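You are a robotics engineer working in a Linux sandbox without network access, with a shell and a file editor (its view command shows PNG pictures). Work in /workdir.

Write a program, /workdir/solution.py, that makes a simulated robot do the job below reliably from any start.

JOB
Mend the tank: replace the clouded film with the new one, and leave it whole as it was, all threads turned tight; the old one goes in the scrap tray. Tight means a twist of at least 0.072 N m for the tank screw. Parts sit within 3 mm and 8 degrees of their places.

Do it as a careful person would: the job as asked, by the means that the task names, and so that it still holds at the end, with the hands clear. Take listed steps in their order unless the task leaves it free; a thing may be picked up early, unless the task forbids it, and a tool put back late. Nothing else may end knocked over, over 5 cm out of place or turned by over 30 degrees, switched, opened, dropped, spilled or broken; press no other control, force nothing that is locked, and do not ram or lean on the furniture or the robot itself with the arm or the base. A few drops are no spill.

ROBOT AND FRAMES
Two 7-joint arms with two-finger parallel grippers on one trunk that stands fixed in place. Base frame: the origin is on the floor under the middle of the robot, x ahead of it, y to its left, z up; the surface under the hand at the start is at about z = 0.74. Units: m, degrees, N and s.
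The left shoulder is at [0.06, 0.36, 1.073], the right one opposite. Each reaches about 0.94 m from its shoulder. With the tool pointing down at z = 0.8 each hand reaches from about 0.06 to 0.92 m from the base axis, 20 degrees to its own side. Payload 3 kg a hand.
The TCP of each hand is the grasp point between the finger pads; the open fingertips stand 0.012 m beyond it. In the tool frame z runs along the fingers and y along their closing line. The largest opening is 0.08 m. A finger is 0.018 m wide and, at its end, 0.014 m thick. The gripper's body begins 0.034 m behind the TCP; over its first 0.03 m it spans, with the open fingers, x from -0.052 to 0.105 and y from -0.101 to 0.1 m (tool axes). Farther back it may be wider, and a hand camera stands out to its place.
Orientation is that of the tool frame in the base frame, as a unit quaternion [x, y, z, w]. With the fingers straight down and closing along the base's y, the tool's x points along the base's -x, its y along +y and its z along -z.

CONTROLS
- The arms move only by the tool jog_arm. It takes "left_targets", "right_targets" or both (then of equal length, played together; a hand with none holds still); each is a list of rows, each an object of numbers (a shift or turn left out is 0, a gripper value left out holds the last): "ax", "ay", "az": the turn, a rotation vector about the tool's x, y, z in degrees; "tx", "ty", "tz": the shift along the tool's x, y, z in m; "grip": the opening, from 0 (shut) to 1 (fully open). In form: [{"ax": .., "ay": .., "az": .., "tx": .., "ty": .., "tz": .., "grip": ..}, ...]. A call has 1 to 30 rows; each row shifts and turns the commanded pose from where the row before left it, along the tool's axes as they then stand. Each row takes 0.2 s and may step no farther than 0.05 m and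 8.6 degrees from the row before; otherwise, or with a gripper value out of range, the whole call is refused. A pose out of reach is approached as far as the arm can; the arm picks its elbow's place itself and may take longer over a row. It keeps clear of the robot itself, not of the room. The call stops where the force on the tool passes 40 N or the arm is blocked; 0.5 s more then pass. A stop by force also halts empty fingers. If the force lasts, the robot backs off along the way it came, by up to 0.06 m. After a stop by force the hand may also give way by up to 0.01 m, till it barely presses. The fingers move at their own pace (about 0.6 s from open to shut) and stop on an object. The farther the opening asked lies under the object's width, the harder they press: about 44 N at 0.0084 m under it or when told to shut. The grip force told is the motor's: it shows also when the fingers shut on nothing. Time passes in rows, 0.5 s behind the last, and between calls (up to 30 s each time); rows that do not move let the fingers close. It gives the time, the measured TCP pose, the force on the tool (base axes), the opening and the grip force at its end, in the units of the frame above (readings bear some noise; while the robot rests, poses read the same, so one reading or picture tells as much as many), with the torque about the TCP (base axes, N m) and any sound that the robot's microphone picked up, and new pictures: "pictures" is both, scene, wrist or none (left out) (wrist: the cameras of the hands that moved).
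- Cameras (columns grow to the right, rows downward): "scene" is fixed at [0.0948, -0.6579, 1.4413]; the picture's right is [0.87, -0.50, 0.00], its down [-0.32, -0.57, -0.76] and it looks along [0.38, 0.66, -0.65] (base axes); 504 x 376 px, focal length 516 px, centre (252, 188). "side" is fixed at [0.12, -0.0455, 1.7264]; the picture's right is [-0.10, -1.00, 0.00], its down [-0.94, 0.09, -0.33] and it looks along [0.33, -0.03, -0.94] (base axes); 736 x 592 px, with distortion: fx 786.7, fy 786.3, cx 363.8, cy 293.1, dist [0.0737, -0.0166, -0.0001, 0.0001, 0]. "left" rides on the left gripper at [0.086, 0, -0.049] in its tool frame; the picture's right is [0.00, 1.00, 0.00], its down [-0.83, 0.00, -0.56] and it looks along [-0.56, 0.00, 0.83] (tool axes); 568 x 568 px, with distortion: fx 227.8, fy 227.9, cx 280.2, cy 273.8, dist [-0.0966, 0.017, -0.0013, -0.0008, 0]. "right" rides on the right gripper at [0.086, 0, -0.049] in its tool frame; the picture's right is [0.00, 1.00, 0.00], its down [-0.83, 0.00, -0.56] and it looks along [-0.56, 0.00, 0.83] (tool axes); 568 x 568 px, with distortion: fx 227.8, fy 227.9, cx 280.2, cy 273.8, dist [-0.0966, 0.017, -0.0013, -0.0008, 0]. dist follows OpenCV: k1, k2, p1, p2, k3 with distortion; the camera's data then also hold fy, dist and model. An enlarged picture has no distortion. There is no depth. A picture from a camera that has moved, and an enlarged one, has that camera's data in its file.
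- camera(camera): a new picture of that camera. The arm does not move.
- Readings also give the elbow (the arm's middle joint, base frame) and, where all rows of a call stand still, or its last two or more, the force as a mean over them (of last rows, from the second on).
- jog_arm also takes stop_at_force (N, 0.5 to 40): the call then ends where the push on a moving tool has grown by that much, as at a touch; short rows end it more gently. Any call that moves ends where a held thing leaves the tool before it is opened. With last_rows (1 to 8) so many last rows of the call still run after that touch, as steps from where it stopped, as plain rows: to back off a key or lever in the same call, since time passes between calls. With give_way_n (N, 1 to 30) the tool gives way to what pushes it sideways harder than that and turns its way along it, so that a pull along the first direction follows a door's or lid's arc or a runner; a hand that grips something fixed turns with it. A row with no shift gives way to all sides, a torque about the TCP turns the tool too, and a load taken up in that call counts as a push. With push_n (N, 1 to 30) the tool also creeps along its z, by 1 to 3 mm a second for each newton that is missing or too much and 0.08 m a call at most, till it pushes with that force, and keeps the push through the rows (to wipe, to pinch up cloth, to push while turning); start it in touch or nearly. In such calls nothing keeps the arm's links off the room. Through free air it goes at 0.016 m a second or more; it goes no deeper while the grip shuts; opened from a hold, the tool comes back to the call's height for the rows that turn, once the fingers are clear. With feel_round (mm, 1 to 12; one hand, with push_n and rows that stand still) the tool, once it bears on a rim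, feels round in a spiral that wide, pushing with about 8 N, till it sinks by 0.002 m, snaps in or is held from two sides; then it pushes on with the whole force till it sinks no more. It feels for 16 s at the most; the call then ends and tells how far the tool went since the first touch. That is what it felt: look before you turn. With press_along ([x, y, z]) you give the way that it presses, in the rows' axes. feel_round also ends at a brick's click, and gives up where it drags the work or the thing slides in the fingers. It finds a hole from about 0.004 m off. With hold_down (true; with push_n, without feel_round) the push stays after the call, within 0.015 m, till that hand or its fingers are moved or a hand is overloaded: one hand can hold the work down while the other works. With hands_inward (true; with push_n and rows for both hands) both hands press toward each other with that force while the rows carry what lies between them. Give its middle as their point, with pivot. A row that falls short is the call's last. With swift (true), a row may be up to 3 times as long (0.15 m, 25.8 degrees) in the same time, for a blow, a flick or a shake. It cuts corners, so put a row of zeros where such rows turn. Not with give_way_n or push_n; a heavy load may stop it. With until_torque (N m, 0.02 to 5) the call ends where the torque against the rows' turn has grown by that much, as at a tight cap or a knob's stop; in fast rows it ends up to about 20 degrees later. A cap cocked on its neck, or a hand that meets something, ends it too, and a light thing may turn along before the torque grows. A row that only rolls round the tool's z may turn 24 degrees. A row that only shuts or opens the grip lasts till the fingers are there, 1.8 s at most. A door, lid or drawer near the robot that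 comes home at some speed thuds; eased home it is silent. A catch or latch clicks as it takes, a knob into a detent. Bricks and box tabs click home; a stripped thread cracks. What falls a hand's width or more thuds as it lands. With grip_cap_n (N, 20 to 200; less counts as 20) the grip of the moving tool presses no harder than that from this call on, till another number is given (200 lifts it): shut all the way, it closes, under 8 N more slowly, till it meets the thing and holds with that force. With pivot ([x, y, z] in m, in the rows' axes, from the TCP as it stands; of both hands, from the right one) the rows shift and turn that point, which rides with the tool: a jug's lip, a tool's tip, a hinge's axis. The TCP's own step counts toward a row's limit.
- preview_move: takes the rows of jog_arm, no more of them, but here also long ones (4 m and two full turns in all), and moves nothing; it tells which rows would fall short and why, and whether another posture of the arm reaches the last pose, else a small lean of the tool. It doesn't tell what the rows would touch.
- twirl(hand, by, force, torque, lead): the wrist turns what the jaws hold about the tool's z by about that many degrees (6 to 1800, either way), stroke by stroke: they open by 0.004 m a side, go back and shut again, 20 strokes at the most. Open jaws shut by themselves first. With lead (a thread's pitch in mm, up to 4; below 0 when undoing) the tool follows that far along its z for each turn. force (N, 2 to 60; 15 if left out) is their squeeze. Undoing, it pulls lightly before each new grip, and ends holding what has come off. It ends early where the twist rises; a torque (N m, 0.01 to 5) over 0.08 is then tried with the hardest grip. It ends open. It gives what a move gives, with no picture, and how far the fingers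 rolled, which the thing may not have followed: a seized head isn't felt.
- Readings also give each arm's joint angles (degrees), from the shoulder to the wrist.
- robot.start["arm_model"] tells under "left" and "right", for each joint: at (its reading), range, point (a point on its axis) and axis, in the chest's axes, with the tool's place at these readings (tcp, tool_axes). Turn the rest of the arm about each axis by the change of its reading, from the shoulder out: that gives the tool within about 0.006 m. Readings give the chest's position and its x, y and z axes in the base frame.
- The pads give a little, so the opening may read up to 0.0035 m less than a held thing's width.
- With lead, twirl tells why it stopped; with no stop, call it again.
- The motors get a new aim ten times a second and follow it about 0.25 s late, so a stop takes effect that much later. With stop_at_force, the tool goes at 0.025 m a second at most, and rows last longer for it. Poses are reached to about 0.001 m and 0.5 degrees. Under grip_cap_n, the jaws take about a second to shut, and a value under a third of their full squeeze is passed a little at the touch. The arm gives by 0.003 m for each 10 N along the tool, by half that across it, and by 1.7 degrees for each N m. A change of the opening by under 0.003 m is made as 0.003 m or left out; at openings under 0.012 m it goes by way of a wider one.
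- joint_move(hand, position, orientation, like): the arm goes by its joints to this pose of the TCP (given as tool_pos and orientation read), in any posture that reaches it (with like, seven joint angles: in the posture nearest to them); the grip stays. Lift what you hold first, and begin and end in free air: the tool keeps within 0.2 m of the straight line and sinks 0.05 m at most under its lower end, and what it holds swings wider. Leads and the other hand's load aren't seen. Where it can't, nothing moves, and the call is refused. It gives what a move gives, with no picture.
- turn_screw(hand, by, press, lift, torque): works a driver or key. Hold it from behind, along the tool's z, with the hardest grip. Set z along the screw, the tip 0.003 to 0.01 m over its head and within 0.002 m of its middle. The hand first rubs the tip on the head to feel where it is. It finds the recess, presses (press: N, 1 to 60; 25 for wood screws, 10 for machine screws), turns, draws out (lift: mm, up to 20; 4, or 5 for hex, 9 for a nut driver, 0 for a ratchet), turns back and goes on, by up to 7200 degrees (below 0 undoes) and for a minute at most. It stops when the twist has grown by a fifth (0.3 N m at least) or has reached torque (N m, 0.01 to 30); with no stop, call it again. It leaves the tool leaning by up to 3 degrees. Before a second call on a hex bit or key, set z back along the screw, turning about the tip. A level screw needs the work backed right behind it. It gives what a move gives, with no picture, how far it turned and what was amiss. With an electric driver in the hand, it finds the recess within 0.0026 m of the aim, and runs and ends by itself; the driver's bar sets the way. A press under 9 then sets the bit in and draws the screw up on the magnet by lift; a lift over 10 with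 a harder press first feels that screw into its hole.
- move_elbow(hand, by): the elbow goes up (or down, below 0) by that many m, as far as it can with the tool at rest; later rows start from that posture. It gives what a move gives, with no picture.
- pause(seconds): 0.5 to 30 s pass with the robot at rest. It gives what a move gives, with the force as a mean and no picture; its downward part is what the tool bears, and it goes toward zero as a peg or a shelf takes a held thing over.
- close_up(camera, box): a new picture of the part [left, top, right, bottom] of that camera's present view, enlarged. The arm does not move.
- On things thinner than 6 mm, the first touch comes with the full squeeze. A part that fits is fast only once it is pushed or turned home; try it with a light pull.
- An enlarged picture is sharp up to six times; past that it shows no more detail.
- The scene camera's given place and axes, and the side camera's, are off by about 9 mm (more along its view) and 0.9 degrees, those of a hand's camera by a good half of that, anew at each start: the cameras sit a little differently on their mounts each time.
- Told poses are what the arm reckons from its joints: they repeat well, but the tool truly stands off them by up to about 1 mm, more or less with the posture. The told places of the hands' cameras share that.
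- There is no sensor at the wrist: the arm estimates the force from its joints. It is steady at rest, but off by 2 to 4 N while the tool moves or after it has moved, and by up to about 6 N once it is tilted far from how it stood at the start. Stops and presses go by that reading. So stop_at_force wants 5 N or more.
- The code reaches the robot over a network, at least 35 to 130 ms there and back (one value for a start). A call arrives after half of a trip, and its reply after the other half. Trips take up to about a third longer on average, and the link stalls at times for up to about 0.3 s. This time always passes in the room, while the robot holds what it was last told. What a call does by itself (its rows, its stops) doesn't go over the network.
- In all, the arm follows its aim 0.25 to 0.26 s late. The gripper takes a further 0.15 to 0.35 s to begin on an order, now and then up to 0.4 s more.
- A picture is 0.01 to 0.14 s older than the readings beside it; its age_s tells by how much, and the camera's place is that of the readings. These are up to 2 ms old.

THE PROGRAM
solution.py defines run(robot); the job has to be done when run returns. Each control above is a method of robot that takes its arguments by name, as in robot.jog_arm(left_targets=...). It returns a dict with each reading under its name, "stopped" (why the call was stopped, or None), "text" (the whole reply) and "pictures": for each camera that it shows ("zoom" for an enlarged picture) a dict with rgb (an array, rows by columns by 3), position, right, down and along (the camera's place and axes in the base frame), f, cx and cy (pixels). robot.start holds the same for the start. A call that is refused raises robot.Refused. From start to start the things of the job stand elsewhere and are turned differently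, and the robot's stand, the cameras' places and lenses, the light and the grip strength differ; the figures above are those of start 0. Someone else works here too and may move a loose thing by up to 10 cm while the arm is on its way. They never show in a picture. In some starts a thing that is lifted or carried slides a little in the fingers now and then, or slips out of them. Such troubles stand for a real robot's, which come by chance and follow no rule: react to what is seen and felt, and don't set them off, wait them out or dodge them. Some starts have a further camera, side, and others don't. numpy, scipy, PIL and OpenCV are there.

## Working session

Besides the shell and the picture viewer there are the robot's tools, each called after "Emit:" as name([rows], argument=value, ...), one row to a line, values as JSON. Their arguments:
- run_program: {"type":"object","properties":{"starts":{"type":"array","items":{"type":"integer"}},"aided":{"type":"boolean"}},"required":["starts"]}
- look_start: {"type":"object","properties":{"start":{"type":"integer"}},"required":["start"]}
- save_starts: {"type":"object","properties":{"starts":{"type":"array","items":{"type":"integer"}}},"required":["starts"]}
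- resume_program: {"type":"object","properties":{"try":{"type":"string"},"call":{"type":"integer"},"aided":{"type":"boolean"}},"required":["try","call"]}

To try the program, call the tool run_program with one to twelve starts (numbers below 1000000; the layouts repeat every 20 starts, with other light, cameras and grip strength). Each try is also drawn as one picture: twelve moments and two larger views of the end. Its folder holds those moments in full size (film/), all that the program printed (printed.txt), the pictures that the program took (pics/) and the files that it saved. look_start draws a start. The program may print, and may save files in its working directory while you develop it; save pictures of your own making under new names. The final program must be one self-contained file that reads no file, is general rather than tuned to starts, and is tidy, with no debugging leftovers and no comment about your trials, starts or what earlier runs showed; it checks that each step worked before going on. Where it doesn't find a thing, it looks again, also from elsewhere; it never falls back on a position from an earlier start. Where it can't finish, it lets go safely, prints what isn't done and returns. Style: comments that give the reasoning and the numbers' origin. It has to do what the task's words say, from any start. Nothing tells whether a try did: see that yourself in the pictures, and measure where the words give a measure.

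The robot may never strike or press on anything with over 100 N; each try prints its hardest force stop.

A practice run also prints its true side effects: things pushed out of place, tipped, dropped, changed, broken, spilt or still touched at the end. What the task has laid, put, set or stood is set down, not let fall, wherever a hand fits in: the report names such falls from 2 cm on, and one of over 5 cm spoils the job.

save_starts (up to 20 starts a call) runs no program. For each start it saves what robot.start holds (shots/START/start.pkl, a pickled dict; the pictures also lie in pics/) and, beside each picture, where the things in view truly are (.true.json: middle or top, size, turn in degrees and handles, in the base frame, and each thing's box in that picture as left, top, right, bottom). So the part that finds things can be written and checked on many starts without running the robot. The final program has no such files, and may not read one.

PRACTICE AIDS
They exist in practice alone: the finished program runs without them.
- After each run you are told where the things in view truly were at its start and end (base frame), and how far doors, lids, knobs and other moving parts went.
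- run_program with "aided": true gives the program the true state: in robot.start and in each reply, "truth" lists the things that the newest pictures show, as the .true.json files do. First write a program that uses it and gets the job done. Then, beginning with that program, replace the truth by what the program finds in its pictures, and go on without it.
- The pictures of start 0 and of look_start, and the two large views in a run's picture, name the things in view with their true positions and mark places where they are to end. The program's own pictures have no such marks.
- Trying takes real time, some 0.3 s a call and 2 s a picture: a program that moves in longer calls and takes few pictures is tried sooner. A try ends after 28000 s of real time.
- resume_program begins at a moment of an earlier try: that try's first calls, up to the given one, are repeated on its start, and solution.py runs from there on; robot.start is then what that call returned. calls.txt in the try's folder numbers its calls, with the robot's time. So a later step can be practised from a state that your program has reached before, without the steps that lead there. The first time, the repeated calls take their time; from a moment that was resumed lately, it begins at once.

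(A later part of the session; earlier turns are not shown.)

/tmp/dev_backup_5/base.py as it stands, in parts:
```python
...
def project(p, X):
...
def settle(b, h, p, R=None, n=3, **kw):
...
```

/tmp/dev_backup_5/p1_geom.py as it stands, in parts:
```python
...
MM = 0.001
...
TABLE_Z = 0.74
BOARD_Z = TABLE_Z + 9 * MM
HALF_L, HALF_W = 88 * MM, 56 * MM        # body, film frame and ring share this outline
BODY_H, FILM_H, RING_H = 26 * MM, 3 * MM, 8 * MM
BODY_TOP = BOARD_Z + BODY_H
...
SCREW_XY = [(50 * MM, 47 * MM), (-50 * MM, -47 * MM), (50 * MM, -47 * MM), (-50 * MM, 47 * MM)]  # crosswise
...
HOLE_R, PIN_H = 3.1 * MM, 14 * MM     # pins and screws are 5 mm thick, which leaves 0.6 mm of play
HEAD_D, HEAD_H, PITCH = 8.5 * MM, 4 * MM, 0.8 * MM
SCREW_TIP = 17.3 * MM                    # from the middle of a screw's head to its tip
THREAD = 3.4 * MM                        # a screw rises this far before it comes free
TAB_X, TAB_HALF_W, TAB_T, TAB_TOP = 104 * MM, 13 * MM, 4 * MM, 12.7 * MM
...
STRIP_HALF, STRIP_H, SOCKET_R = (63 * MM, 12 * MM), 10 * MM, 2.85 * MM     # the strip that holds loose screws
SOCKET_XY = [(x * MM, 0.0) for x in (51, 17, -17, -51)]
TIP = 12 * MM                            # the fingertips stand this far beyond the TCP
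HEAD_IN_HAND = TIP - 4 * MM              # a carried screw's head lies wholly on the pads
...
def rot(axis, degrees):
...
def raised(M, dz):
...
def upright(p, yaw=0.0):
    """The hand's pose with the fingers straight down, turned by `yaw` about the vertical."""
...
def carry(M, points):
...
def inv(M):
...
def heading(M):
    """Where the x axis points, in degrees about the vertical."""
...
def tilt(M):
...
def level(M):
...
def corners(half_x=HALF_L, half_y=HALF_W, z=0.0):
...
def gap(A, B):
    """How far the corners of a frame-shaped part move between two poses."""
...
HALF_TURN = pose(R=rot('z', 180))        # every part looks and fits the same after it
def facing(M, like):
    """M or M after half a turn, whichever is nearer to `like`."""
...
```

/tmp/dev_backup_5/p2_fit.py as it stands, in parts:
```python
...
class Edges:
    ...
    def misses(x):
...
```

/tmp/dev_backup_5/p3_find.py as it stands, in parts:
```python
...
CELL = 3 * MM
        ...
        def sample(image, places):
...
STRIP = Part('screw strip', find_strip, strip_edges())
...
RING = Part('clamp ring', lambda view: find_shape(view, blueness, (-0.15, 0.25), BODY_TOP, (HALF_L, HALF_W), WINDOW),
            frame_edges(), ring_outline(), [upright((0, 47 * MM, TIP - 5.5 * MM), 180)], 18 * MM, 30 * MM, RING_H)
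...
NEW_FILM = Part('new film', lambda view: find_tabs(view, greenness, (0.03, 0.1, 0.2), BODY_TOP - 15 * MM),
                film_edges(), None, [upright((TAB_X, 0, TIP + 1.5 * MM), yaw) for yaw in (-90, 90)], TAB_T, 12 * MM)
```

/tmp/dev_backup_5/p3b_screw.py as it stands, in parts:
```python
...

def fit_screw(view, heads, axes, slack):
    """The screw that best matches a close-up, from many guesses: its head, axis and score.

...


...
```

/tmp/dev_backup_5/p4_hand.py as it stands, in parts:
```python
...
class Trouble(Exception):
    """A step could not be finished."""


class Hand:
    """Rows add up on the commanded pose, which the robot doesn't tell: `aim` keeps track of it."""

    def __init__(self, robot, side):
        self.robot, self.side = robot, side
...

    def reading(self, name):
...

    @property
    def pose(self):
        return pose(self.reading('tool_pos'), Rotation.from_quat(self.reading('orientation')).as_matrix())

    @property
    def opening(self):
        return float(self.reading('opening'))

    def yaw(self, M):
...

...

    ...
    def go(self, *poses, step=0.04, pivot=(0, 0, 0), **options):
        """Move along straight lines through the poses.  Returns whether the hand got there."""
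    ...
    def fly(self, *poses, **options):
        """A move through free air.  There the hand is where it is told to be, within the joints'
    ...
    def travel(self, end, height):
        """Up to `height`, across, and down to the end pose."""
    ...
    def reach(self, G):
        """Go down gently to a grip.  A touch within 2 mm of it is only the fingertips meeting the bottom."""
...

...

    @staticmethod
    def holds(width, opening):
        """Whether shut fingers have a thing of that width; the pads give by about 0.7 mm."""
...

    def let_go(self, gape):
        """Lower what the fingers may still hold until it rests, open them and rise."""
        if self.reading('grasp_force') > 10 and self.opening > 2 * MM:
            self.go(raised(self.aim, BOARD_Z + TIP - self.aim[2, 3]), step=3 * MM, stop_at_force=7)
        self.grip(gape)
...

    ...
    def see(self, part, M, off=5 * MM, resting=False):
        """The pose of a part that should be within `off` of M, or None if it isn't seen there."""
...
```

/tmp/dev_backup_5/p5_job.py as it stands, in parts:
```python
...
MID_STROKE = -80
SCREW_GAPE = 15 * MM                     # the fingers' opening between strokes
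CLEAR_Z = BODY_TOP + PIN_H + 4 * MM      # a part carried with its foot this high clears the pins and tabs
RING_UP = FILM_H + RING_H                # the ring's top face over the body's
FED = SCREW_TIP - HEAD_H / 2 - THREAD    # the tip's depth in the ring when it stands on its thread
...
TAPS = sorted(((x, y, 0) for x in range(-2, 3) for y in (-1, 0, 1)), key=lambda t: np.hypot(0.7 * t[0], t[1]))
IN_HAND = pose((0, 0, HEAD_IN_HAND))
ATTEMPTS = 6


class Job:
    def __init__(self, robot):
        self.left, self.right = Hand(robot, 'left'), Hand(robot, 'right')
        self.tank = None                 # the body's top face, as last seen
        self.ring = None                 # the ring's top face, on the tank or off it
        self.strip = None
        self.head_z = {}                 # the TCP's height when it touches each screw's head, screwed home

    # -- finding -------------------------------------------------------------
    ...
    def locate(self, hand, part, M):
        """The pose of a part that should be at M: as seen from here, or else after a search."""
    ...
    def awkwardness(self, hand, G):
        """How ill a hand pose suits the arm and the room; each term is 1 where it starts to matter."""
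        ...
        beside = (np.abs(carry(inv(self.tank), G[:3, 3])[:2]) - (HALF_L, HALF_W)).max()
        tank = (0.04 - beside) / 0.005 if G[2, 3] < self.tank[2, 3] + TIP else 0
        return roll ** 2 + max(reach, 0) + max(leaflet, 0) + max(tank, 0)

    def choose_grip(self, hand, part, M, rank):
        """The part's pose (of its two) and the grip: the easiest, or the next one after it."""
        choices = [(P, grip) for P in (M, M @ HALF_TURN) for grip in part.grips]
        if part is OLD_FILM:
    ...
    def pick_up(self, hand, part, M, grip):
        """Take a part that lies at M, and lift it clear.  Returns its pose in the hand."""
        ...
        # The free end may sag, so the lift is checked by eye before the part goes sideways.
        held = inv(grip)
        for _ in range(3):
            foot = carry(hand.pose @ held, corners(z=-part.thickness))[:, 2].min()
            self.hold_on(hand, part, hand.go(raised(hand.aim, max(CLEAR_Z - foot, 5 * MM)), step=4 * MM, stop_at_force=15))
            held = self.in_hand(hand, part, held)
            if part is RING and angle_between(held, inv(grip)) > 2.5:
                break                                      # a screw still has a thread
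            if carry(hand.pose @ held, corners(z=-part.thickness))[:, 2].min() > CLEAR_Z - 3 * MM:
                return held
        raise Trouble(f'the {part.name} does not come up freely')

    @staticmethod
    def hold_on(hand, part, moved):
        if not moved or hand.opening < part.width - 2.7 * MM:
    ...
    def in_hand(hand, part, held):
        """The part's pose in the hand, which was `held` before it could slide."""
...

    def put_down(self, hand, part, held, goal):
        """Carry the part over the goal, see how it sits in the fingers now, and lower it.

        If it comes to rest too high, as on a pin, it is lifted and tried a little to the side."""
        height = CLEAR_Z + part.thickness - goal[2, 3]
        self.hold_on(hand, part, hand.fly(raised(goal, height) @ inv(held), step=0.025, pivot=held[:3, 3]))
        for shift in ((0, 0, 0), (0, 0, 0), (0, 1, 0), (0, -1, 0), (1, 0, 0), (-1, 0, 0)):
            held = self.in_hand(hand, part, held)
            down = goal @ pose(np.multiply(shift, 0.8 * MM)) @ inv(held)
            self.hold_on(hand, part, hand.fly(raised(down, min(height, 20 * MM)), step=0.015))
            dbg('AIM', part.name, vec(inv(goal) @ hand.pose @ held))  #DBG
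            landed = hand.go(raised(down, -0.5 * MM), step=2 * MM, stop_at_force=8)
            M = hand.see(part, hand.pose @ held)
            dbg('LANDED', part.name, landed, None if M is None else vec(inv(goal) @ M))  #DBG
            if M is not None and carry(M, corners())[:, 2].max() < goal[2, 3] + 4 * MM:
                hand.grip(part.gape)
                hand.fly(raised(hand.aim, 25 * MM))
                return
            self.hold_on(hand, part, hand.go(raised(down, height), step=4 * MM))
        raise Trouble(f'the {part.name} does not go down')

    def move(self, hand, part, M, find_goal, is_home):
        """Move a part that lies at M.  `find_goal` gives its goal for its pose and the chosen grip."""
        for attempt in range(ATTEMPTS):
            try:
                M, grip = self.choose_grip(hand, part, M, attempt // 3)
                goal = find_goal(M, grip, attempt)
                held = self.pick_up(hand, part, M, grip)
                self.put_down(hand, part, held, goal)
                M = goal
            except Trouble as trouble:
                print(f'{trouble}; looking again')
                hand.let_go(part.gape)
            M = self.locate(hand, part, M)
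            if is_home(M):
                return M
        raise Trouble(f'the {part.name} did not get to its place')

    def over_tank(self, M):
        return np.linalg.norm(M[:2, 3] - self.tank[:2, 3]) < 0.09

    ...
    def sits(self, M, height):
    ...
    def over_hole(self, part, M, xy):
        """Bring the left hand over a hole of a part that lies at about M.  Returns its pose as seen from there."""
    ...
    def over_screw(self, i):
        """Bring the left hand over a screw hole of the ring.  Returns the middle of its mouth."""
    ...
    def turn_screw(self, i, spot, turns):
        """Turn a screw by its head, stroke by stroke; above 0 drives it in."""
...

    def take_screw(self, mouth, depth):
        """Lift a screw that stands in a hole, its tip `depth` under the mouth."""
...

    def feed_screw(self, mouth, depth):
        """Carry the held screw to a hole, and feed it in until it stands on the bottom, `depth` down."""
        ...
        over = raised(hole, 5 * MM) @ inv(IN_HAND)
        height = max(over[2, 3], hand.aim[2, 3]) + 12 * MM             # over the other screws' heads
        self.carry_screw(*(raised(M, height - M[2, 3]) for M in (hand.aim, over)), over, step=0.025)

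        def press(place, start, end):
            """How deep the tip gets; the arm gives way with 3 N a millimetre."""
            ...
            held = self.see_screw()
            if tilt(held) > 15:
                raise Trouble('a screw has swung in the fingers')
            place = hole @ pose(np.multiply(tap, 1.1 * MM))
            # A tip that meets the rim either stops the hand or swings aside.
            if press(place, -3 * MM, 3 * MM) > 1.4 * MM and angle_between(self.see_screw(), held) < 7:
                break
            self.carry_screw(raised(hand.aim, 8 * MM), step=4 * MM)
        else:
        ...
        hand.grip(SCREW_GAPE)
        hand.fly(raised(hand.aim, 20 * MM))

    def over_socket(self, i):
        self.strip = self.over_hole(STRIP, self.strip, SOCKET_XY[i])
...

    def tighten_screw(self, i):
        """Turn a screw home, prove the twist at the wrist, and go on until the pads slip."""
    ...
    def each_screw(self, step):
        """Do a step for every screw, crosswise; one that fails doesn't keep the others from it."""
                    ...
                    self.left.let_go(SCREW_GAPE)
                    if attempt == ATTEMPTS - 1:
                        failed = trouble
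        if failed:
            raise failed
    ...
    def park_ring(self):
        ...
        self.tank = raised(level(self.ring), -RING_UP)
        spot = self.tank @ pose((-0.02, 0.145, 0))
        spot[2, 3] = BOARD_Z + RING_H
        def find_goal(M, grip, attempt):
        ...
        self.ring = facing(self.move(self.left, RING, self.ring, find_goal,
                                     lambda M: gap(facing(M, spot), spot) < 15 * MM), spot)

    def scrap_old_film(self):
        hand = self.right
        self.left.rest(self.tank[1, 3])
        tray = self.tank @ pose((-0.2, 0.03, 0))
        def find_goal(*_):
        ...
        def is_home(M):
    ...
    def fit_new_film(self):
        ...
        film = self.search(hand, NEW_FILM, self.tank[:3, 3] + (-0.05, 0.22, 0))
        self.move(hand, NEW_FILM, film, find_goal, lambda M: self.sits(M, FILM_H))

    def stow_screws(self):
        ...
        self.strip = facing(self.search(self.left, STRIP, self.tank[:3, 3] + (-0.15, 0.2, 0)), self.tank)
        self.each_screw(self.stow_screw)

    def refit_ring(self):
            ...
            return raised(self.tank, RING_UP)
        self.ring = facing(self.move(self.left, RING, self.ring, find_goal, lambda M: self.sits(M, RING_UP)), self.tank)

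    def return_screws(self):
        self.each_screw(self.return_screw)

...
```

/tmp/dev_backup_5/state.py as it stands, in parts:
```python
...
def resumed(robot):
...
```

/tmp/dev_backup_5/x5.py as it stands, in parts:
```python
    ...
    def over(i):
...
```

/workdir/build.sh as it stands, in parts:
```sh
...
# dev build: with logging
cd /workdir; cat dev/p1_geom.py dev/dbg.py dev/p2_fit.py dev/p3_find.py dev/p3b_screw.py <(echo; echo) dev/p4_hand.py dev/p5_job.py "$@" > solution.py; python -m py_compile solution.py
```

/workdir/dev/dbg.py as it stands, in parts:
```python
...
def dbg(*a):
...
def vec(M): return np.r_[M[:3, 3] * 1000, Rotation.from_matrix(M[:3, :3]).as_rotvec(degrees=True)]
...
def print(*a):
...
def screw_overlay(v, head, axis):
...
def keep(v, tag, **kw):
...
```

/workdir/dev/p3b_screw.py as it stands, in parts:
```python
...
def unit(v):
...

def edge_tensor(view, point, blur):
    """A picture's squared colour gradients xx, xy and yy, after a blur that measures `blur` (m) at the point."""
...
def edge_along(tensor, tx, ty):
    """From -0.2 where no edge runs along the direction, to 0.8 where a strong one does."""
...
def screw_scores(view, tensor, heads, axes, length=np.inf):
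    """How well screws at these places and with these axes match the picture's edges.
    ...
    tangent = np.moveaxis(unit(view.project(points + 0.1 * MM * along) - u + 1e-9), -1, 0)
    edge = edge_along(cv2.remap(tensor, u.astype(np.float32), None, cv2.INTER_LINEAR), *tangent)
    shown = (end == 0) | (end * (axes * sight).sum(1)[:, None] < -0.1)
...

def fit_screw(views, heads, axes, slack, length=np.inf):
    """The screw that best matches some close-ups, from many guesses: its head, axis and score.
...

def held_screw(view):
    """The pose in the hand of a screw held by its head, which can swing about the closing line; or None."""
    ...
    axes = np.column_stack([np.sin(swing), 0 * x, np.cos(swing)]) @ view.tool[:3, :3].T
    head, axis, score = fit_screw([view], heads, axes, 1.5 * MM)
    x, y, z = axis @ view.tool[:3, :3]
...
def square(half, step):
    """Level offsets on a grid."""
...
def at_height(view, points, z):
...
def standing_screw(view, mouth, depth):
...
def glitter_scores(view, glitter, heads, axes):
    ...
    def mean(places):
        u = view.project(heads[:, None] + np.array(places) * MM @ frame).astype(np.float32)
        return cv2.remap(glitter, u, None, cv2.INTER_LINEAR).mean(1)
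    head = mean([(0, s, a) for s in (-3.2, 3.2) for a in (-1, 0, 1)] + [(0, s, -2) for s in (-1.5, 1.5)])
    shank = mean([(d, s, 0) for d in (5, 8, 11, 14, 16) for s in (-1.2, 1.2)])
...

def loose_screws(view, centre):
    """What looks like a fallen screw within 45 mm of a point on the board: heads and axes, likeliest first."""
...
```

```bash
cd /workdir; python - <<'EOF'
s = open('dev/p3b_screw.py').read()
a = s.index("def loose_screws")
s = s[:a] + '''def free_screw(view, glitter, heads, axes):
    """The best fit from these guesses of a screw that shows whole: its merit, head and axis; or None."""
    best = np.argsort(-glitter_scores(view, glitter, heads, axes))[:300]
    head, axis, score = fit_screw([view], heads[best], axes[best], 5 * MM)
    shine = glitter_scores(view, glitter, head[None], axis[None])[0]
    dbg_free(view, head, axis, score, shine)  #DBG
    # Screws shine with 0.8 to 1, lettering and pins with 0.6 at the most.
    return (2 * score + shine, head, axis) if shine > 0.65 and score > 0.1 else None


def fallen_screws(view, centre):
    """The heads and axes of what looks like a fallen screw, within 45 mm of a point on the board."""
    glitter = glitter_map(view, centre)
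    points = centre + square(45 * MM, CELL).reshape(31, 31, 3)
    blur = 3 * MM * view.focal[0] / np.linalg.norm(centre - view.eye[:3, 3])
    shine = sample(cv2.GaussianBlur(glitter, (0, 0), blur), view.project(points))
    # A screw lies on its head's rim and its tip, which makes it slope by 9 degrees; or it stands on either end.
    ways = np.array([rot('z', turn) @ rot('y', 9)[:, 0] for turn in range(0, 360, 12)] + [(0, 0, -1), (0, 0, 1)])
    heights = np.r_[[4.4 * MM] * 30, SCREW_TIP, 2 * MM]
    for spot in points[(shine == cv2.dilate(shine, np.ones((7, 7)))) & (shine > 0.4)]:
        fits = []
        for floor in (BOARD_Z, BODY_TOP + FILM_H):
            middles = at_height(view, spot + square(9 * MM, 0.75 * MM)[:, None], floor + heights + 5 * MM * ways[:, 2])
            fits.append(free_screw(view, glitter, (middles - 5 * MM * ways).reshape(-1, 3), np.tile(ways, (len(middles), 1))))
        if any(fits):
            yield max(filter(None, fits), key=lambda fit: fit[0])[1:]


def meeting_point(eyes, points):
    """Where lines of sight through these points come nearest together, and how far the worst one misses."""
    across = np.array([np.eye(3) - np.outer(ray, ray) for ray in unit(np.subtract(points, eyes))])
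    pulls = np.einsum('nij,nj->ni', across, eyes)
    point = np.linalg.solve(across.sum(0), pulls.sum(0))
    return point, np.linalg.norm(across @ point - pulls, axis=1).max()
'''
s = s.replace("edge = edge_along(cv2.remap(tensor, u.astype(np.float32), None, cv2.INTER_LINEAR), *tangent)", "edge = edge_along(sample(tensor, u), *tangent)")
s = s.replace("""        u = view.project(heads[:, None] + np.array(places) * MM @ frame).astype(np.float32)
        return cv2.remap(glitter, u, None, cv2.INTER_LINEAR).mean(1)
""", """        return sample(glitter, view.project(heads[:, None] + np.array(places) * MM @ frame)).mean(1)
""")
s = s.replace('''def edge_tensor(''', '''def sample(image, pixels):
    return cv2.remap(image, pixels.astype(np.float32), None, cv2.INTER_LINEAR)


def edge_tensor(''', 1)
# one view is enough for fit_screw
a, b = s.index('def fit_screw'), s.index('def held_screw')
s = s[:a] + '''def fit_screw(view, heads, axes, slack, length=np.inf):
    """The screw that best matches a close-up, from many guesses: its head, axis and score.

    Every round tries random changes and drops the worse half of the guesses.  The distance
    from the camera shows only in the screw's size; `slack` (m) is how far off it may be."""
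    random = np.random.default_rng(0)
    middle, eye = heads.mean(0), view.eye[:3, 3]
    distance, sight = np.linalg.norm(middle - eye), unit(middle - eye)
    for stride, tries in ((1, 1), (1, 6), (1, 12), (0.8, 25), (0.6, 50), (0.45, 100), (0.3, 150), (0.2, 150), (0.1, 150)):
        tensor = edge_tensor(view, middle, (0.08 + 0.25 * stride) * MM)
        noise = stride * random.normal(size=(len(heads), tries, 7))
        noise[:, 0] = 0
        heads = (heads[:, None] + 0.35 * MM * noise[..., :3] + 1.5 * MM * noise[..., 6:] * sight).reshape(-1, 3)
        axes = unit(axes[:, None] + np.radians(3) * noise[..., 3:6]).reshape(-1, 3)
        scores = screw_scores(view, tensor, heads, axes, length)
        merit = (scores - 0.004 * ((np.linalg.norm(heads - eye, axis=1) - distance) / slack) ** 2).reshape(-1, tries)
        best = merit.argmax(1) + tries * np.arange(len(merit))
        best = best[np.argsort(-merit.max(1))[:max(len(merit) // 2, 4)]]
        heads, axes, score = heads[best], axes[best], scores[best[0]]
    return heads[0], axes[0], score


''' + s[b:]
s = s.replace('fit_screw([view], ', 'fit_screw(view, ')
open('dev/p3b_screw.py', 'w').write(s)

s = open('dev/dbg.py').read()
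s += '''def dbg_free(view, head, axis, score, shine):
    dbg('    FREE score %.2f shine %.2f' % (score, shine), 'head', head * 1000, 'axis', axis)
    if shine > 0.5: cv2.imwrite('fit_%03d_free.jpg' % _N['call'], screw_overlay(view, head, axis))
'''
open('dev/dbg.py', 'w').write(s)

s = open('dev/p4_hand.py').read()
s = s.replace('''    def let_go(self, gape):
        """Lower what the fingers may still hold until it rests, open them and rise."""
        if self.reading('grasp_force') > 10 and self.opening > 2 * MM:
''', '''    @property
    def loaded(self):
        return self.reading('grasp_force') > 10 and self.opening > 2 * MM

    def let_go(self, gape):
        """Lower what the fingers may still hold until it rests, open them and rise."""
        if self.loaded:
''')
s = s.replace('''    """A step could not be finished."""

''', '''    """A step could not be finished."""


class Lost(Trouble):
    """A thing is not found even after a full search, so trying again is no use."""

''')
open('dev/p4_hand.py', 'w').write(s)

s = open('dev/p5_job.py').read()
def rep(a, b, n=1):
    global s
    assert s.count(a) >= 1, a
    s = s.replace(a, b, n)
def between(a, b, new):
    global s
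    i = s.index(a); j = s.index(b, i)
    s = s[:i] + new + s[j:]
rep("CLEAR_Z = BODY_TOP + PIN_H + 4 * MM      # a part carried with its foot this high clears the pins and tabs\n",
    "CLEAR_Z = BODY_TOP + PIN_H + 9 * MM      # a part's foot this high clears the pins even if it sags on the way\n")
rep("IN_HAND = pose((0, 0, HEAD_IN_HAND))\n", """IN_HAND = pose((0, 0, HEAD_IN_HAND))
SCREW_CARRY_Z = BODY_TOP + RING_UP + 42 * MM       # the TCP this high keeps a held screw 9 mm over the others' heads
SEARCH_Z = 0.87                          # the fingertips pass 12 mm over the screwdriver, the tallest thing on the board
# Places on the board, in the tank's frame: x to the left, y toward the robot.
PARKING = (-0.02, 0.145, 0)              # the free field before the tank
SPARE = (0.015, 0.145, 0)                # room for a screw there, inside the parked ring's window
SCREWDRIVER = (-0.167, 0.195, 0)
""")
rep("        self.strip = None\n", "        self.strip = None\n        self.last_held = None            # where a screw was last known to be in the fingers\n")
between("        tank = (0.04 - beside)", "    def choose_grip", '''        tank = (0.04 - beside) / 0.005 if G[2, 3] < self.tank[2, 3] + TIP else 0
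        x, y, _ = carry(inv(G) @ self.tank, SCREWDRIVER)
        screwdriver = 5 * (-0.08 < x < 0.13 and abs(y) < 0.125)        # the gripper's body, and 25 mm around it
        return roll ** 2 + max(reach, 0) + max(leaflet, 0) + max(tank, 0) + screwdriver

''')
between("        held = inv(grip)\n", "    @staticmethod\n    def hold_on", '''        held = inv(grip)
        for _ in range(3):
            foot = carry(hand.pose @ held, corners(z=-part.thickness))[:, 2].min()
            self.hold_on(hand, part, hand.go(raised(hand.aim, max(CLEAR_Z - foot, 5 * MM)), step=4 * MM, stop_at_force=15))
            held = self.in_hand(hand, part, held)
            if carry(hand.pose @ held, corners(z=-part.thickness))[:, 2].min() > CLEAR_Z - 3 * MM:
                return held
            holes = [(*xy, 0) for xy in SCREW_XY]
            if part is RING and (carry(hand.pose @ held, holes) - carry(M, holes))[:, 2].min() < 2 * THREAD:
                break                                      # a screw still has its thread and holds that corner down
        raise Trouble(f'the {part.name} does not come up freely')

''')
between("    def put_down", "    def over_tank", '''    def put_down(self, hand, part, held, goal):
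        """Carry the part over the goal, see how it sits in the fingers now, and lower it.

        If it comes to rest too high, as on a pin, it is lifted and tried a little to the side.
        Returns None when it is down, or else its pose in the hand, which still holds it up."""
        height = CLEAR_Z + part.thickness - goal[2, 3]
        # The board slides under about 11 N, so a brush against the tank has to stop the hand before that.
        if not hand.fly(raised(goal, height) @ inv(held), step=0.025, pivot=held[:3, 3], stop_at_force=9):
            self.hold_on(hand, part, hand.go(raised(hand.aim, 10 * MM), step=4 * MM, stop_at_force=15))
            return self.in_hand(hand, part, held)
        for aside in (0, 0, 0.8 * MM, -0.8 * MM):
            held = self.in_hand(hand, part, held)
            down = goal @ pose((0, aside, 0)) @ inv(held)
            self.hold_on(hand, part, hand.fly(raised(down, min(height, 20 * MM)), step=0.015))
            dbg('AIM', part.name, vec(inv(goal) @ hand.pose @ held))  #DBG
            landed = hand.go(raised(down, -0.5 * MM), step=2 * MM, stop_at_force=8)
            M = hand.see(part, hand.pose @ held)
            dbg('LANDED', part.name, landed, None if M is None else vec(inv(goal) @ M))  #DBG
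            if M is not None and carry(M, corners())[:, 2].max() < goal[2, 3] + 4 * MM:
                hand.grip(part.gape)
                hand.fly(raised(hand.aim, 25 * MM))
                return None
            self.hold_on(hand, part, hand.go(raised(down, height), step=4 * MM))
        return self.in_hand(hand, part, held)

    def move(self, hand, part, M, find_goal, is_home, refuge=None):
        """Move a part that lies at M.  `find_goal` gives its goal for its pose and the chosen grip.

        A part that won't go down at its goal waits at the `refuge` while the goal is measured anew."""
        for attempt in range(ATTEMPTS):
            try:
                M, grip = self.choose_grip(hand, part, M, attempt // 3)
                goal = find_goal(M, grip, attempt)
                held = self.put_down(hand, part, self.pick_up(hand, part, M, grip), goal)
                if held is not None and refuge is not None:
                    print(f'the {part.name} does not go down; putting it back')
                    goal = min(refuge, refuge @ HALF_TURN, key=lambda P: self.awkwardness(hand, P @ grip))
                    held = self.put_down(hand, part, held, goal)
                if held is not None:
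                    raise Trouble(f'the {part.name} does not go down')
                M = goal
            except Trouble as trouble:
                print(f'{trouble}; looking again')
                hand.let_go(part.gape)
            M = self.locate(hand, part, M)
            if is_home(M):
                return M
        raise Trouble(f'the {part.name} did not get to its place')

''')
between("    def take_screw", "    def feed_screw", '''    def ring_depth(self):
        """How deep a loose screw stands in the ring: on its thread, or on the board."""
        return FED if self.over_tank(self.ring) else RING_H

    def ring_hole(self, i):
        """Bring the left hand over a hole.  Returns its mouth, and how deep a loose screw stands in it."""
        return self.over_screw(i), self.ring_depth()

    def socket(self, i):
        """The same for a socket of the strip."""
        self.strip = self.over_hole(STRIP, self.strip, SOCKET_XY[i])
        return carry(self.strip, (*SOCKET_XY[i], 0)), STRIP_H

    def head_in(self, mouth, depth):
        """The head of the screw in the hole under the hand, or None if it is empty."""
        return standing_screw(self.left.view([mouth, mouth + (0, 0, 12 * MM)]), mouth, depth)

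    def take_screw(self, head):
        """Lift a screw out of its hole."""
        hand = self.left
        G = upright(head, MID_STROKE) @ inv(IN_HAND)
        hand.grip(SCREW_GAPE)
        hand.fly(raised(G, 12 * MM))
        if not hand.reach(G) or not hand.holds(HEAD_D, hand.grip(0)):
            raise Trouble('the fingers missed a screw')
        self.carry_screw(raised(G, STRIP_H + 5 * MM), step=4 * MM)

    def keep_screw(self):
        self.last_held = self.left.pose[:3, 3]
        if not self.left.holds(HEAD_D, self.left.opening):
            raise Trouble('a screw is no longer held by its head')

    def carry_screw(self, *poses, **options):
        arrived = self.left.go(*poses, **options)
        self.keep_screw()
        if not arrived:
            raise Trouble('a screw was held back')

    def carry_across(self, end, height):
        """Take the held screw up to `height` at least, across, and down to the end pose."""
        height = max(height, self.left.aim[2, 3])
        self.carry_screw(*(raised(M, height - M[2, 3]) for M in (self.left.aim, end)), end, step=0.025)

    def see_screw(self):
        hand = self.left
        held = held_screw(hand.view(carry(hand.pose, [(0, 0, HEAD_IN_HAND), (0, 0, 20 * MM)])))
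        if held is None:
            raise Trouble('a screw is not seen in the fingers')
        return held

    def straighten_screw(self, held):
        """Swing a screw that points away from the camera into line with the fingers, against the tank's side.

        The hand leans so that the tip meets the wall at 40 degrees or more, and then comes upright
        over the wall's edge.  The head rises meanwhile, so that the tip needn't slide far."""
        swing = np.degrees(np.arctan2(-held[0, 2], held[2, 2]))
        if not 0 < swing < 92 or held[0, 3] > 3 * MM:
            raise Trouble('a screw lies badly in the fingers')
        edge = self.tank @ pose((0, HALF_W, RING_UP if self.over_tank(self.ring) else FILM_H))
        lean = np.clip(swing - 50, 0, 33)
        start, *way = (upright(carry(edge, (0, out * MM, up * MM)), heading(edge) - 90) @ pose(R=rot('y', pitch))
                       @ pose(-held[:3, 3]) for out, up, pitch in ((20, 8, lean), (9, 10.5, lean), (2, 11, 0), (12, 11, 0)))
        self.carry_across(start, SCREW_CARRY_Z)
        self.carry_screw(*way, step=1.5 * MM, pivot=held[:3, 3], stop_at_force=12)

''')
between("        height = max(over[2, 3], hand.aim[2, 3]) + 12 * MM", "        def press", '''        height = over[2, 3] + 12 * MM                                  # over the other screws' heads
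        self.carry_across(over, height)

''')
rep('''            if tilt(held) > 15:
                raise Trouble('a screw has swung in the fingers')
''', '''            if tilt(held) > 15:
                self.straighten_screw(held)
                self.carry_across(over, SCREW_CARRY_Z)
                held = self.see_screw()
            if tilt(held) > 15:
                raise Trouble('a screw does not swing into line')
''')
between("        hand.fly(raised(hand.aim, 20 * MM))\n\n    def over_socket", "    def tighten_screw(", '''        hand.fly(upright(mouth + (0, 0, TIP + 30 * MM), MID_STROKE))
        if self.head_in(mouth, depth) is None:
            raise Trouble('a screw did not stay in its hole')

    def bring_screw(self, i, target, source=None):
        """See to it that a screw stands in the target hole: from the source, or from where it fell."""
        mouth, depth = target(i)
        if self.head_in(mouth, depth) is None:
            head = None if source is None else self.head_in(*source(i))
            try:
                if head is None:
                    self.take_fallen_screw()
                else:
                    self.take_screw(head)
                self.feed_screw(mouth, depth)
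            except Trouble:
                self.set_aside()
                raise
        return mouth

    # -- fallen screws -------------------------------------------------------
    def set_aside(self):
        """Lay a screw that is still in the fingers where there is room to take it anew.

        The hand turns so that one that pointed toward the camera can next be taken from its other end."""
        hand = self.left
        if hand.loaded:
            spot = upright((*carry(self.tank, SPARE)[:2], SCREW_CARRY_Z), 30)
            if hand.go(raised(hand.aim, SCREW_CARRY_Z - hand.aim[2, 3]), step=4 * MM, stop_at_force=15):
                hand.go(spot, step=0.025)
            self.last_held = hand.pose[:3, 3]
            hand.let_go(hand.opening + 8 * MM)

    def look_down(self, points, yaw):
        """A close-up of points on the board.  The hand stays over the tank's near half, away from the leaflet."""
        x, y, _ = np.mean(points, 0)
        self.left.travel(upright((min(x, self.tank[0, 3] + 0.02), y, SEARCH_Z), yaw), SEARCH_Z)
        return self.left.view(points)

    def measure_screw(self, view, head, axis):
        """The head and axis of a screw seen in one picture, from three more sides; None if it is no screw."""
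        ray = at_height(view, head, np.arange(TABLE_Z, BODY_TOP + RING_UP + 20 * MM, 0.7 * MM))
        across = unit(np.cross(axis, ray[-1] - ray[0]))
        ways = Rotation.from_rotvec(np.radians(np.arange(-45, 46, 9))[:, None] * across).apply(axis)    # all look alike
        eyes, heads, tips = [view.eye[:3, 3]], [head], [head + SCREW_TIP * axis]
        for yaw in (-140, -65, 30):
            view = self.look_down(ray, yaw)
            keep(view, 'side', ray=ray, ways=ways)  #DBG
            fit = free_screw(view, glitter_map(view, head), np.repeat(ray, len(ways), 0), np.tile(ways, (len(ray), 1)))
            if fit:
                eyes.append(view.eye[:3, 3])
                heads.append(fit[1])
                tips.append(fit[1] + SCREW_TIP * fit[2])
        if len(eyes) < 3:
            return None
        (head, miss), (tip, _) = meeting_point(eyes, heads), meeting_point(eyes, tips)
        dbg('MEASURED', len(eyes), head * 1000, unit(tip - head), 'miss %.2f length %.1f' % (miss * 1000, np.linalg.norm(tip - head) * 1000))  #DBG
        return (head, unit(tip - head)) if miss < 2.5 * MM else None

    def find_fallen_screw(self):
        """Search the board patch by patch, outward from where a screw was last held; then from another side."""
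        self.left.grip(0.08)
        placed = [carry(self.ring, (*xy, SCREW_TIP - self.ring_depth())) for xy in SCREW_XY]
        if self.strip is not None:
            placed += [carry(self.strip, (*xy, SCREW_TIP - STRIP_H)) for xy in SOCKET_XY]
        placed = np.array(placed)
        for yaw, shift in ((0, 0), (-90, 35 * MM)):
            offsets = square(0.63, 0.07) + (shift, shift, 0)
            for offset in sorted(offsets, key=np.linalg.norm):
                centre = offset + (*self.last_held[:2], BOARD_Z + 4 * MM)
                x, y, _ = carry(inv(self.tank), centre)
                if not (-0.2 < x < 0.38 and -0.11 < y < 0.29):         # the board, short of the other hand, and its verge
                    continue
                view = self.look_down(centre + corners(35 * MM, 35 * MM), yaw)
                keep(view, 'tile', centre=centre)  #DBG
                for head, axis in fallen_screws(view, centre):
                    if np.linalg.norm(at_height(view, head, placed[:, 2]) - placed, axis=1).min() > 5 * MM:
                        screw = self.measure_screw(view, head, axis)
                        if screw:
                            return screw
        raise Lost('a screw is nowhere in sight')

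    def screw_grips(self, head, axis):
        """Ways to grip a fallen screw with the fingers down, best first: the hand's poses and the gapes.

        Only the first of a lying screw's lets it be fed; the others serve to get it out of a corner."""
        way = np.degrees(np.arctan2(axis[1], axis[0]))
        middle = np.array([*(head + 7.6 * MM * axis)[:2], head[2]])
        if axis[2] < -0.9:
            choices = [(head, yaw, 18 * MM) for yaw in (MID_STROKE, 0, -40, -130)]
        else:
            choices = [(head, way, 18 * MM), (head, way + 180, 18 * MM), (middle, way + 90, 28 * MM), (middle, way - 90, 28 * MM)]
        for shift in (0, 6 * MM, -6 * MM):
            for point, yaw, gape in choices:
                G = upright(point, yaw) @ pose((shift, 0, -HEAD_IN_HAND - 0.5 * MM))
                x, y, z = np.abs(carry(inv(self.tank) @ G, square(1, 0.25) * (10 * MM, gape / 2 + 15 * MM, 0))).T
                on_tank = ((x < HALF_L) & (y < HALF_W)) | ((x < TAB_X + TAB_T) & (y < TAB_HALF_W))
                if -190 < self.left.yaw(G) < 45 and not self.near_screwdriver(G) and (head[2] > BODY_TOP or not on_tank.any()):
                    yield G, gape

    def take_fallen_screw(self):
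        hand = self.left
        head, axis = self.find_fallen_screw()
        self.last_held = head
        if axis[2] > 0.8:
            # One that stands on its head is pushed over, toward the free field.
            push = 20 * MM * unit((carry(self.tank, SPARE) - head) * (1, 1, 0) + (MM, 0, 0))
            start, end = (upright(head + (0, 0, TIP + 12 * MM) + k * push, MID_STROKE) for k in (-1.2, -0.1))
            hand.grip(0)
            hand.travel(raised(start, 25 * MM), SEARCH_Z)
            if hand.reach(start):
                hand.go(end, step=3 * MM, stop_at_force=7)
            raise Trouble('a screw stood on its head')
        for G, gape in self.screw_grips(head, axis):
            hand.grip(gape)
            hand.travel(raised(G, 15 * MM if head[2] > BODY_TOP else 30 * MM), SCREW_CARRY_Z + 30 * MM)
            if hand.reach(G) and hand.pose[2, 3] < G[2, 3] + 1.5 * MM:
                hand.grip(0)
                self.carry_screw(raised(G, SCREW_CARRY_Z - G[2, 3]), step=6 * MM, stop_at_force=15)
                return
        raise Trouble('the fingers find no room around a screw')

    # -- driving screws in ---------------------------------------------------
    def start_screw(self, i):
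        """Drive a screw in to about 0.6 mm short of home, so that the ring can still settle."""
        spot = self.bring_screw(i, self.ring_hole, self.socket)
        rise = self.rise(i, spot, THREAD)
        if rise < -1.5 * MM:
            raise Trouble('a screw is missing')
        if rise > 1.5 * MM:
            self.turn_screw(i, spot, min(rise - 0.5 * MM, 2.65 * MM) / PITCH)
            if self.rise(i, spot, 1 * MM) > 1.5 * MM:
                raise Trouble('a screw does not take its thread')

''')
rep('''        x, y, _ = carry(inv(G) @ self.tank, SCREWDRIVER)
        screwdriver = 5 * (-0.08 < x < 0.13 and abs(y) < 0.125)        # the gripper's body, and 25 mm around it
        return roll ** 2 + max(reach, 0) + max(leaflet, 0) + max(tank, 0) + screwdriver
''', '''        return roll ** 2 + max(reach, 0) + max(leaflet, 0) + max(tank, 0) + 5 * self.near_screwdriver(G)

    def near_screwdriver(self, G):
        """Whether the screwdriver stands under the gripper's body or within 25 mm of it."""
        x, y, _ = carry(inv(G) @ self.tank, SCREWDRIVER)
        return -0.077 < x < 0.13 and abs(y) < 0.125
''')
rep('''                    if attempt == ATTEMPTS - 1:
                        failed = trouble
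''', '''                    if attempt == ATTEMPTS - 1 or isinstance(trouble, Lost):
                        failed = trouble
                        break
''')
rep("spot = self.tank @ pose((-0.02, 0.145, 0))", "spot = self.tank @ pose(PARKING)")
rep('''                                     lambda M: gap(facing(M, spot), spot) < 15 * MM), spot)
''', '''                                     lambda M: gap(facing(M, spot), spot) < 15 * MM), spot)
        # A screw that had jumped out could lie on the film, so they are counted before that is moved.
        self.last_held = spot[:3, 3]
        self.each_screw(lambda i: self.bring_screw(i, self.ring_hole))
''')
rep("self.move(hand, NEW_FILM, film, find_goal, lambda M: self.sits(M, FILM_H))", "self.move(hand, NEW_FILM, film, find_goal, lambda M: self.sits(M, FILM_H), level(film))")
rep("self.each_screw(self.stow_screw)", "self.each_screw(lambda i: self.bring_screw(i, self.socket, self.ring_hole))")
rep("self.each_screw(self.return_screw)", "self.each_screw(lambda i: self.bring_screw(i, self.ring_hole, self.socket))")
rep("self.ring = facing(self.move(self.left, RING, self.ring, find_goal, lambda M: self.sits(M, RING_UP)), self.tank)",
    "ring = self.move(self.left, RING, self.ring, find_goal, lambda M: self.sits(M, RING_UP), level(self.ring))\n        self.ring = facing(ring, self.tank)")
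open('dev/p5_job.py', 'w').write(s)
EOF
cat > dev/x15.py <<'EOF'

def run(robot):
    job = resumed(robot); hand = job.left
    rnd = np.random.default_rng(_N['call'] + SEED)
    hand.view()
    for i, rel in enumerate(PLACES):
        dbg('STEP drop', i, rel)
        head = job.head_in(*job.socket(i))
        job.take_screw(head)
        p = job.tank[:3, 3] + (*rel[:2], 0); p[2] = 0.825
        hand.travel(upright(p, rnd.uniform(-150, 0)) @ pose(R=rot('y', rel[2])), 0.828)
        hand.grip(0.03); job.last_held = hand.pose[:3, 3]
        for attempt in range(ATTEMPTS):
            try:
                job.bring_screw(i, job.ring_hole, job.socket); print('screw', i, 'is in after', attempt + 1, 'attempts'); break
            except Trouble as t:
                print(t); hand.let_go(SCREW_GAPE)
                if isinstance(t, Lost): break
    hand.view()
EOF
echo "SEED = 0; PLACES = [(-0.10, 0.13, 15), (0.0, 0.02, 12), (-0.15, 0.2, 18), (-0.075, 0.03, 0)]" > dev/cfg.py
./build.sh dev/state.py dev/cfg.py dev/x15.py
```

```text
(no output)
```

Emit:
resume_program(try="026_start25", call=339, aided=true)

```text
start 25: the program ran to its end; ended at 1899 s after 774 calls; force stops 4, the hardest at 40 N; side effects: none; picture: runs/033_start25/film.png
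truly, at the start (base frame, m): film middle [0.513, 0.254, 0.766], turned -148.0 degrees; blue clamp ring middle [0.53, 0.025, 0.782], turned -90.0 degrees; tank screw middle [0.483, 0.075, 0.78], turned -90.0 degrees; tank screw middle [0.483, -0.025, 0.78], turned -90.0 degrees; tank screw middle [0.577, 0.075, 0.78], turned -90.0 degrees; tank screw middle [0.577, -0.025, 0.78], turned -90.0 degrees; clouded film middle [0.53, 0.025, 0.783], turned -90.0 degrees; scrap tray top [0.5, -0.205, 0.753], turned 90.0 degrees; resin tank leaflet middle [0.75, -0.013, 0.873], turned -89.0 degrees; scrap tray middle [0.5, -0.205, 0.76], turned -90.0 degrees; resin tank body middle [0.53, 0.025, 0.769], turned -90.0 degrees; stubby screwdriver middle [0.335, -0.142, 0.797], turned 95.0 degrees; resin tank parts board middle [0.46, 0.025, 0.759], turned -90.0 degrees; teal work t-shirt middle [0.799, 0.416, 0.781], its own corners (two of the hem, then the upper outer ends) [[0.843, 0.551, 0.742], [0.817, 0.415, 0.741], [0.722, 0.501, 0.743], [0.877, 0.485, 0.741]], the middle of its top edge [0.79, 0.276, 0.749], 13% lying open; folded teal t-shirt middle [0.476, 0.541, 0.769], turned -89.0 degrees; folded teal t-shirt middle [0.493, 0.546, 0.749], turned -91.0 degrees
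truly, at the end (base frame, m): film middle [0.532, 0.027, 0.783], turned 90.0 degrees; blue clamp ring middle [0.532, 0.027, 0.782], turned -90.0 degrees; tank screw middle [0.578, -0.024, 0.784], turned -125.0 degrees; tank screw middle [0.484, -0.024, 0.784], turned -85.0 degrees; tank screw middle [0.578, 0.076, 0.784], turned 55.0 degrees; tank screw middle [0.377, 0.052, 0.758], turned 35.0 degrees; clouded film middle [0.502, -0.202, 0.761], turned -4.0 degrees; scrap tray top [0.503, -0.208, 0.753], turned 90.0 degrees; resin tank body middle [0.531, 0.026, 0.769], turned -90.0 degrees; resin tank parts board middle [0.461, 0.026, 0.759], turned -90.0 degrees; stubby screwdriver middle [0.335, -0.141, 0.797], turned 95.0 degrees; scrap tray middle [0.503, -0.208, 0.76], turned -90.0 degrees; resin tank leaflet middle [0.75, -0.013, 0.873], turned -89.0 degrees
the fingers find no room around a screw
a screw does not swing into line
a screw does not swing into line
a screw does not swing into line
a screw does not swing into line
a screw does not swing into line
a screw is no longer held by its head
the left hand could not get to [ 0.24 -0.1   0.87]
screw 1 is in after 3 attempts
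a screw lies badly in the fingers
a screw is no longer held by its head
a screw is no longer held by its head
screw 2 is in after 4 attempts
screw 3 is in after 1 attempts
```

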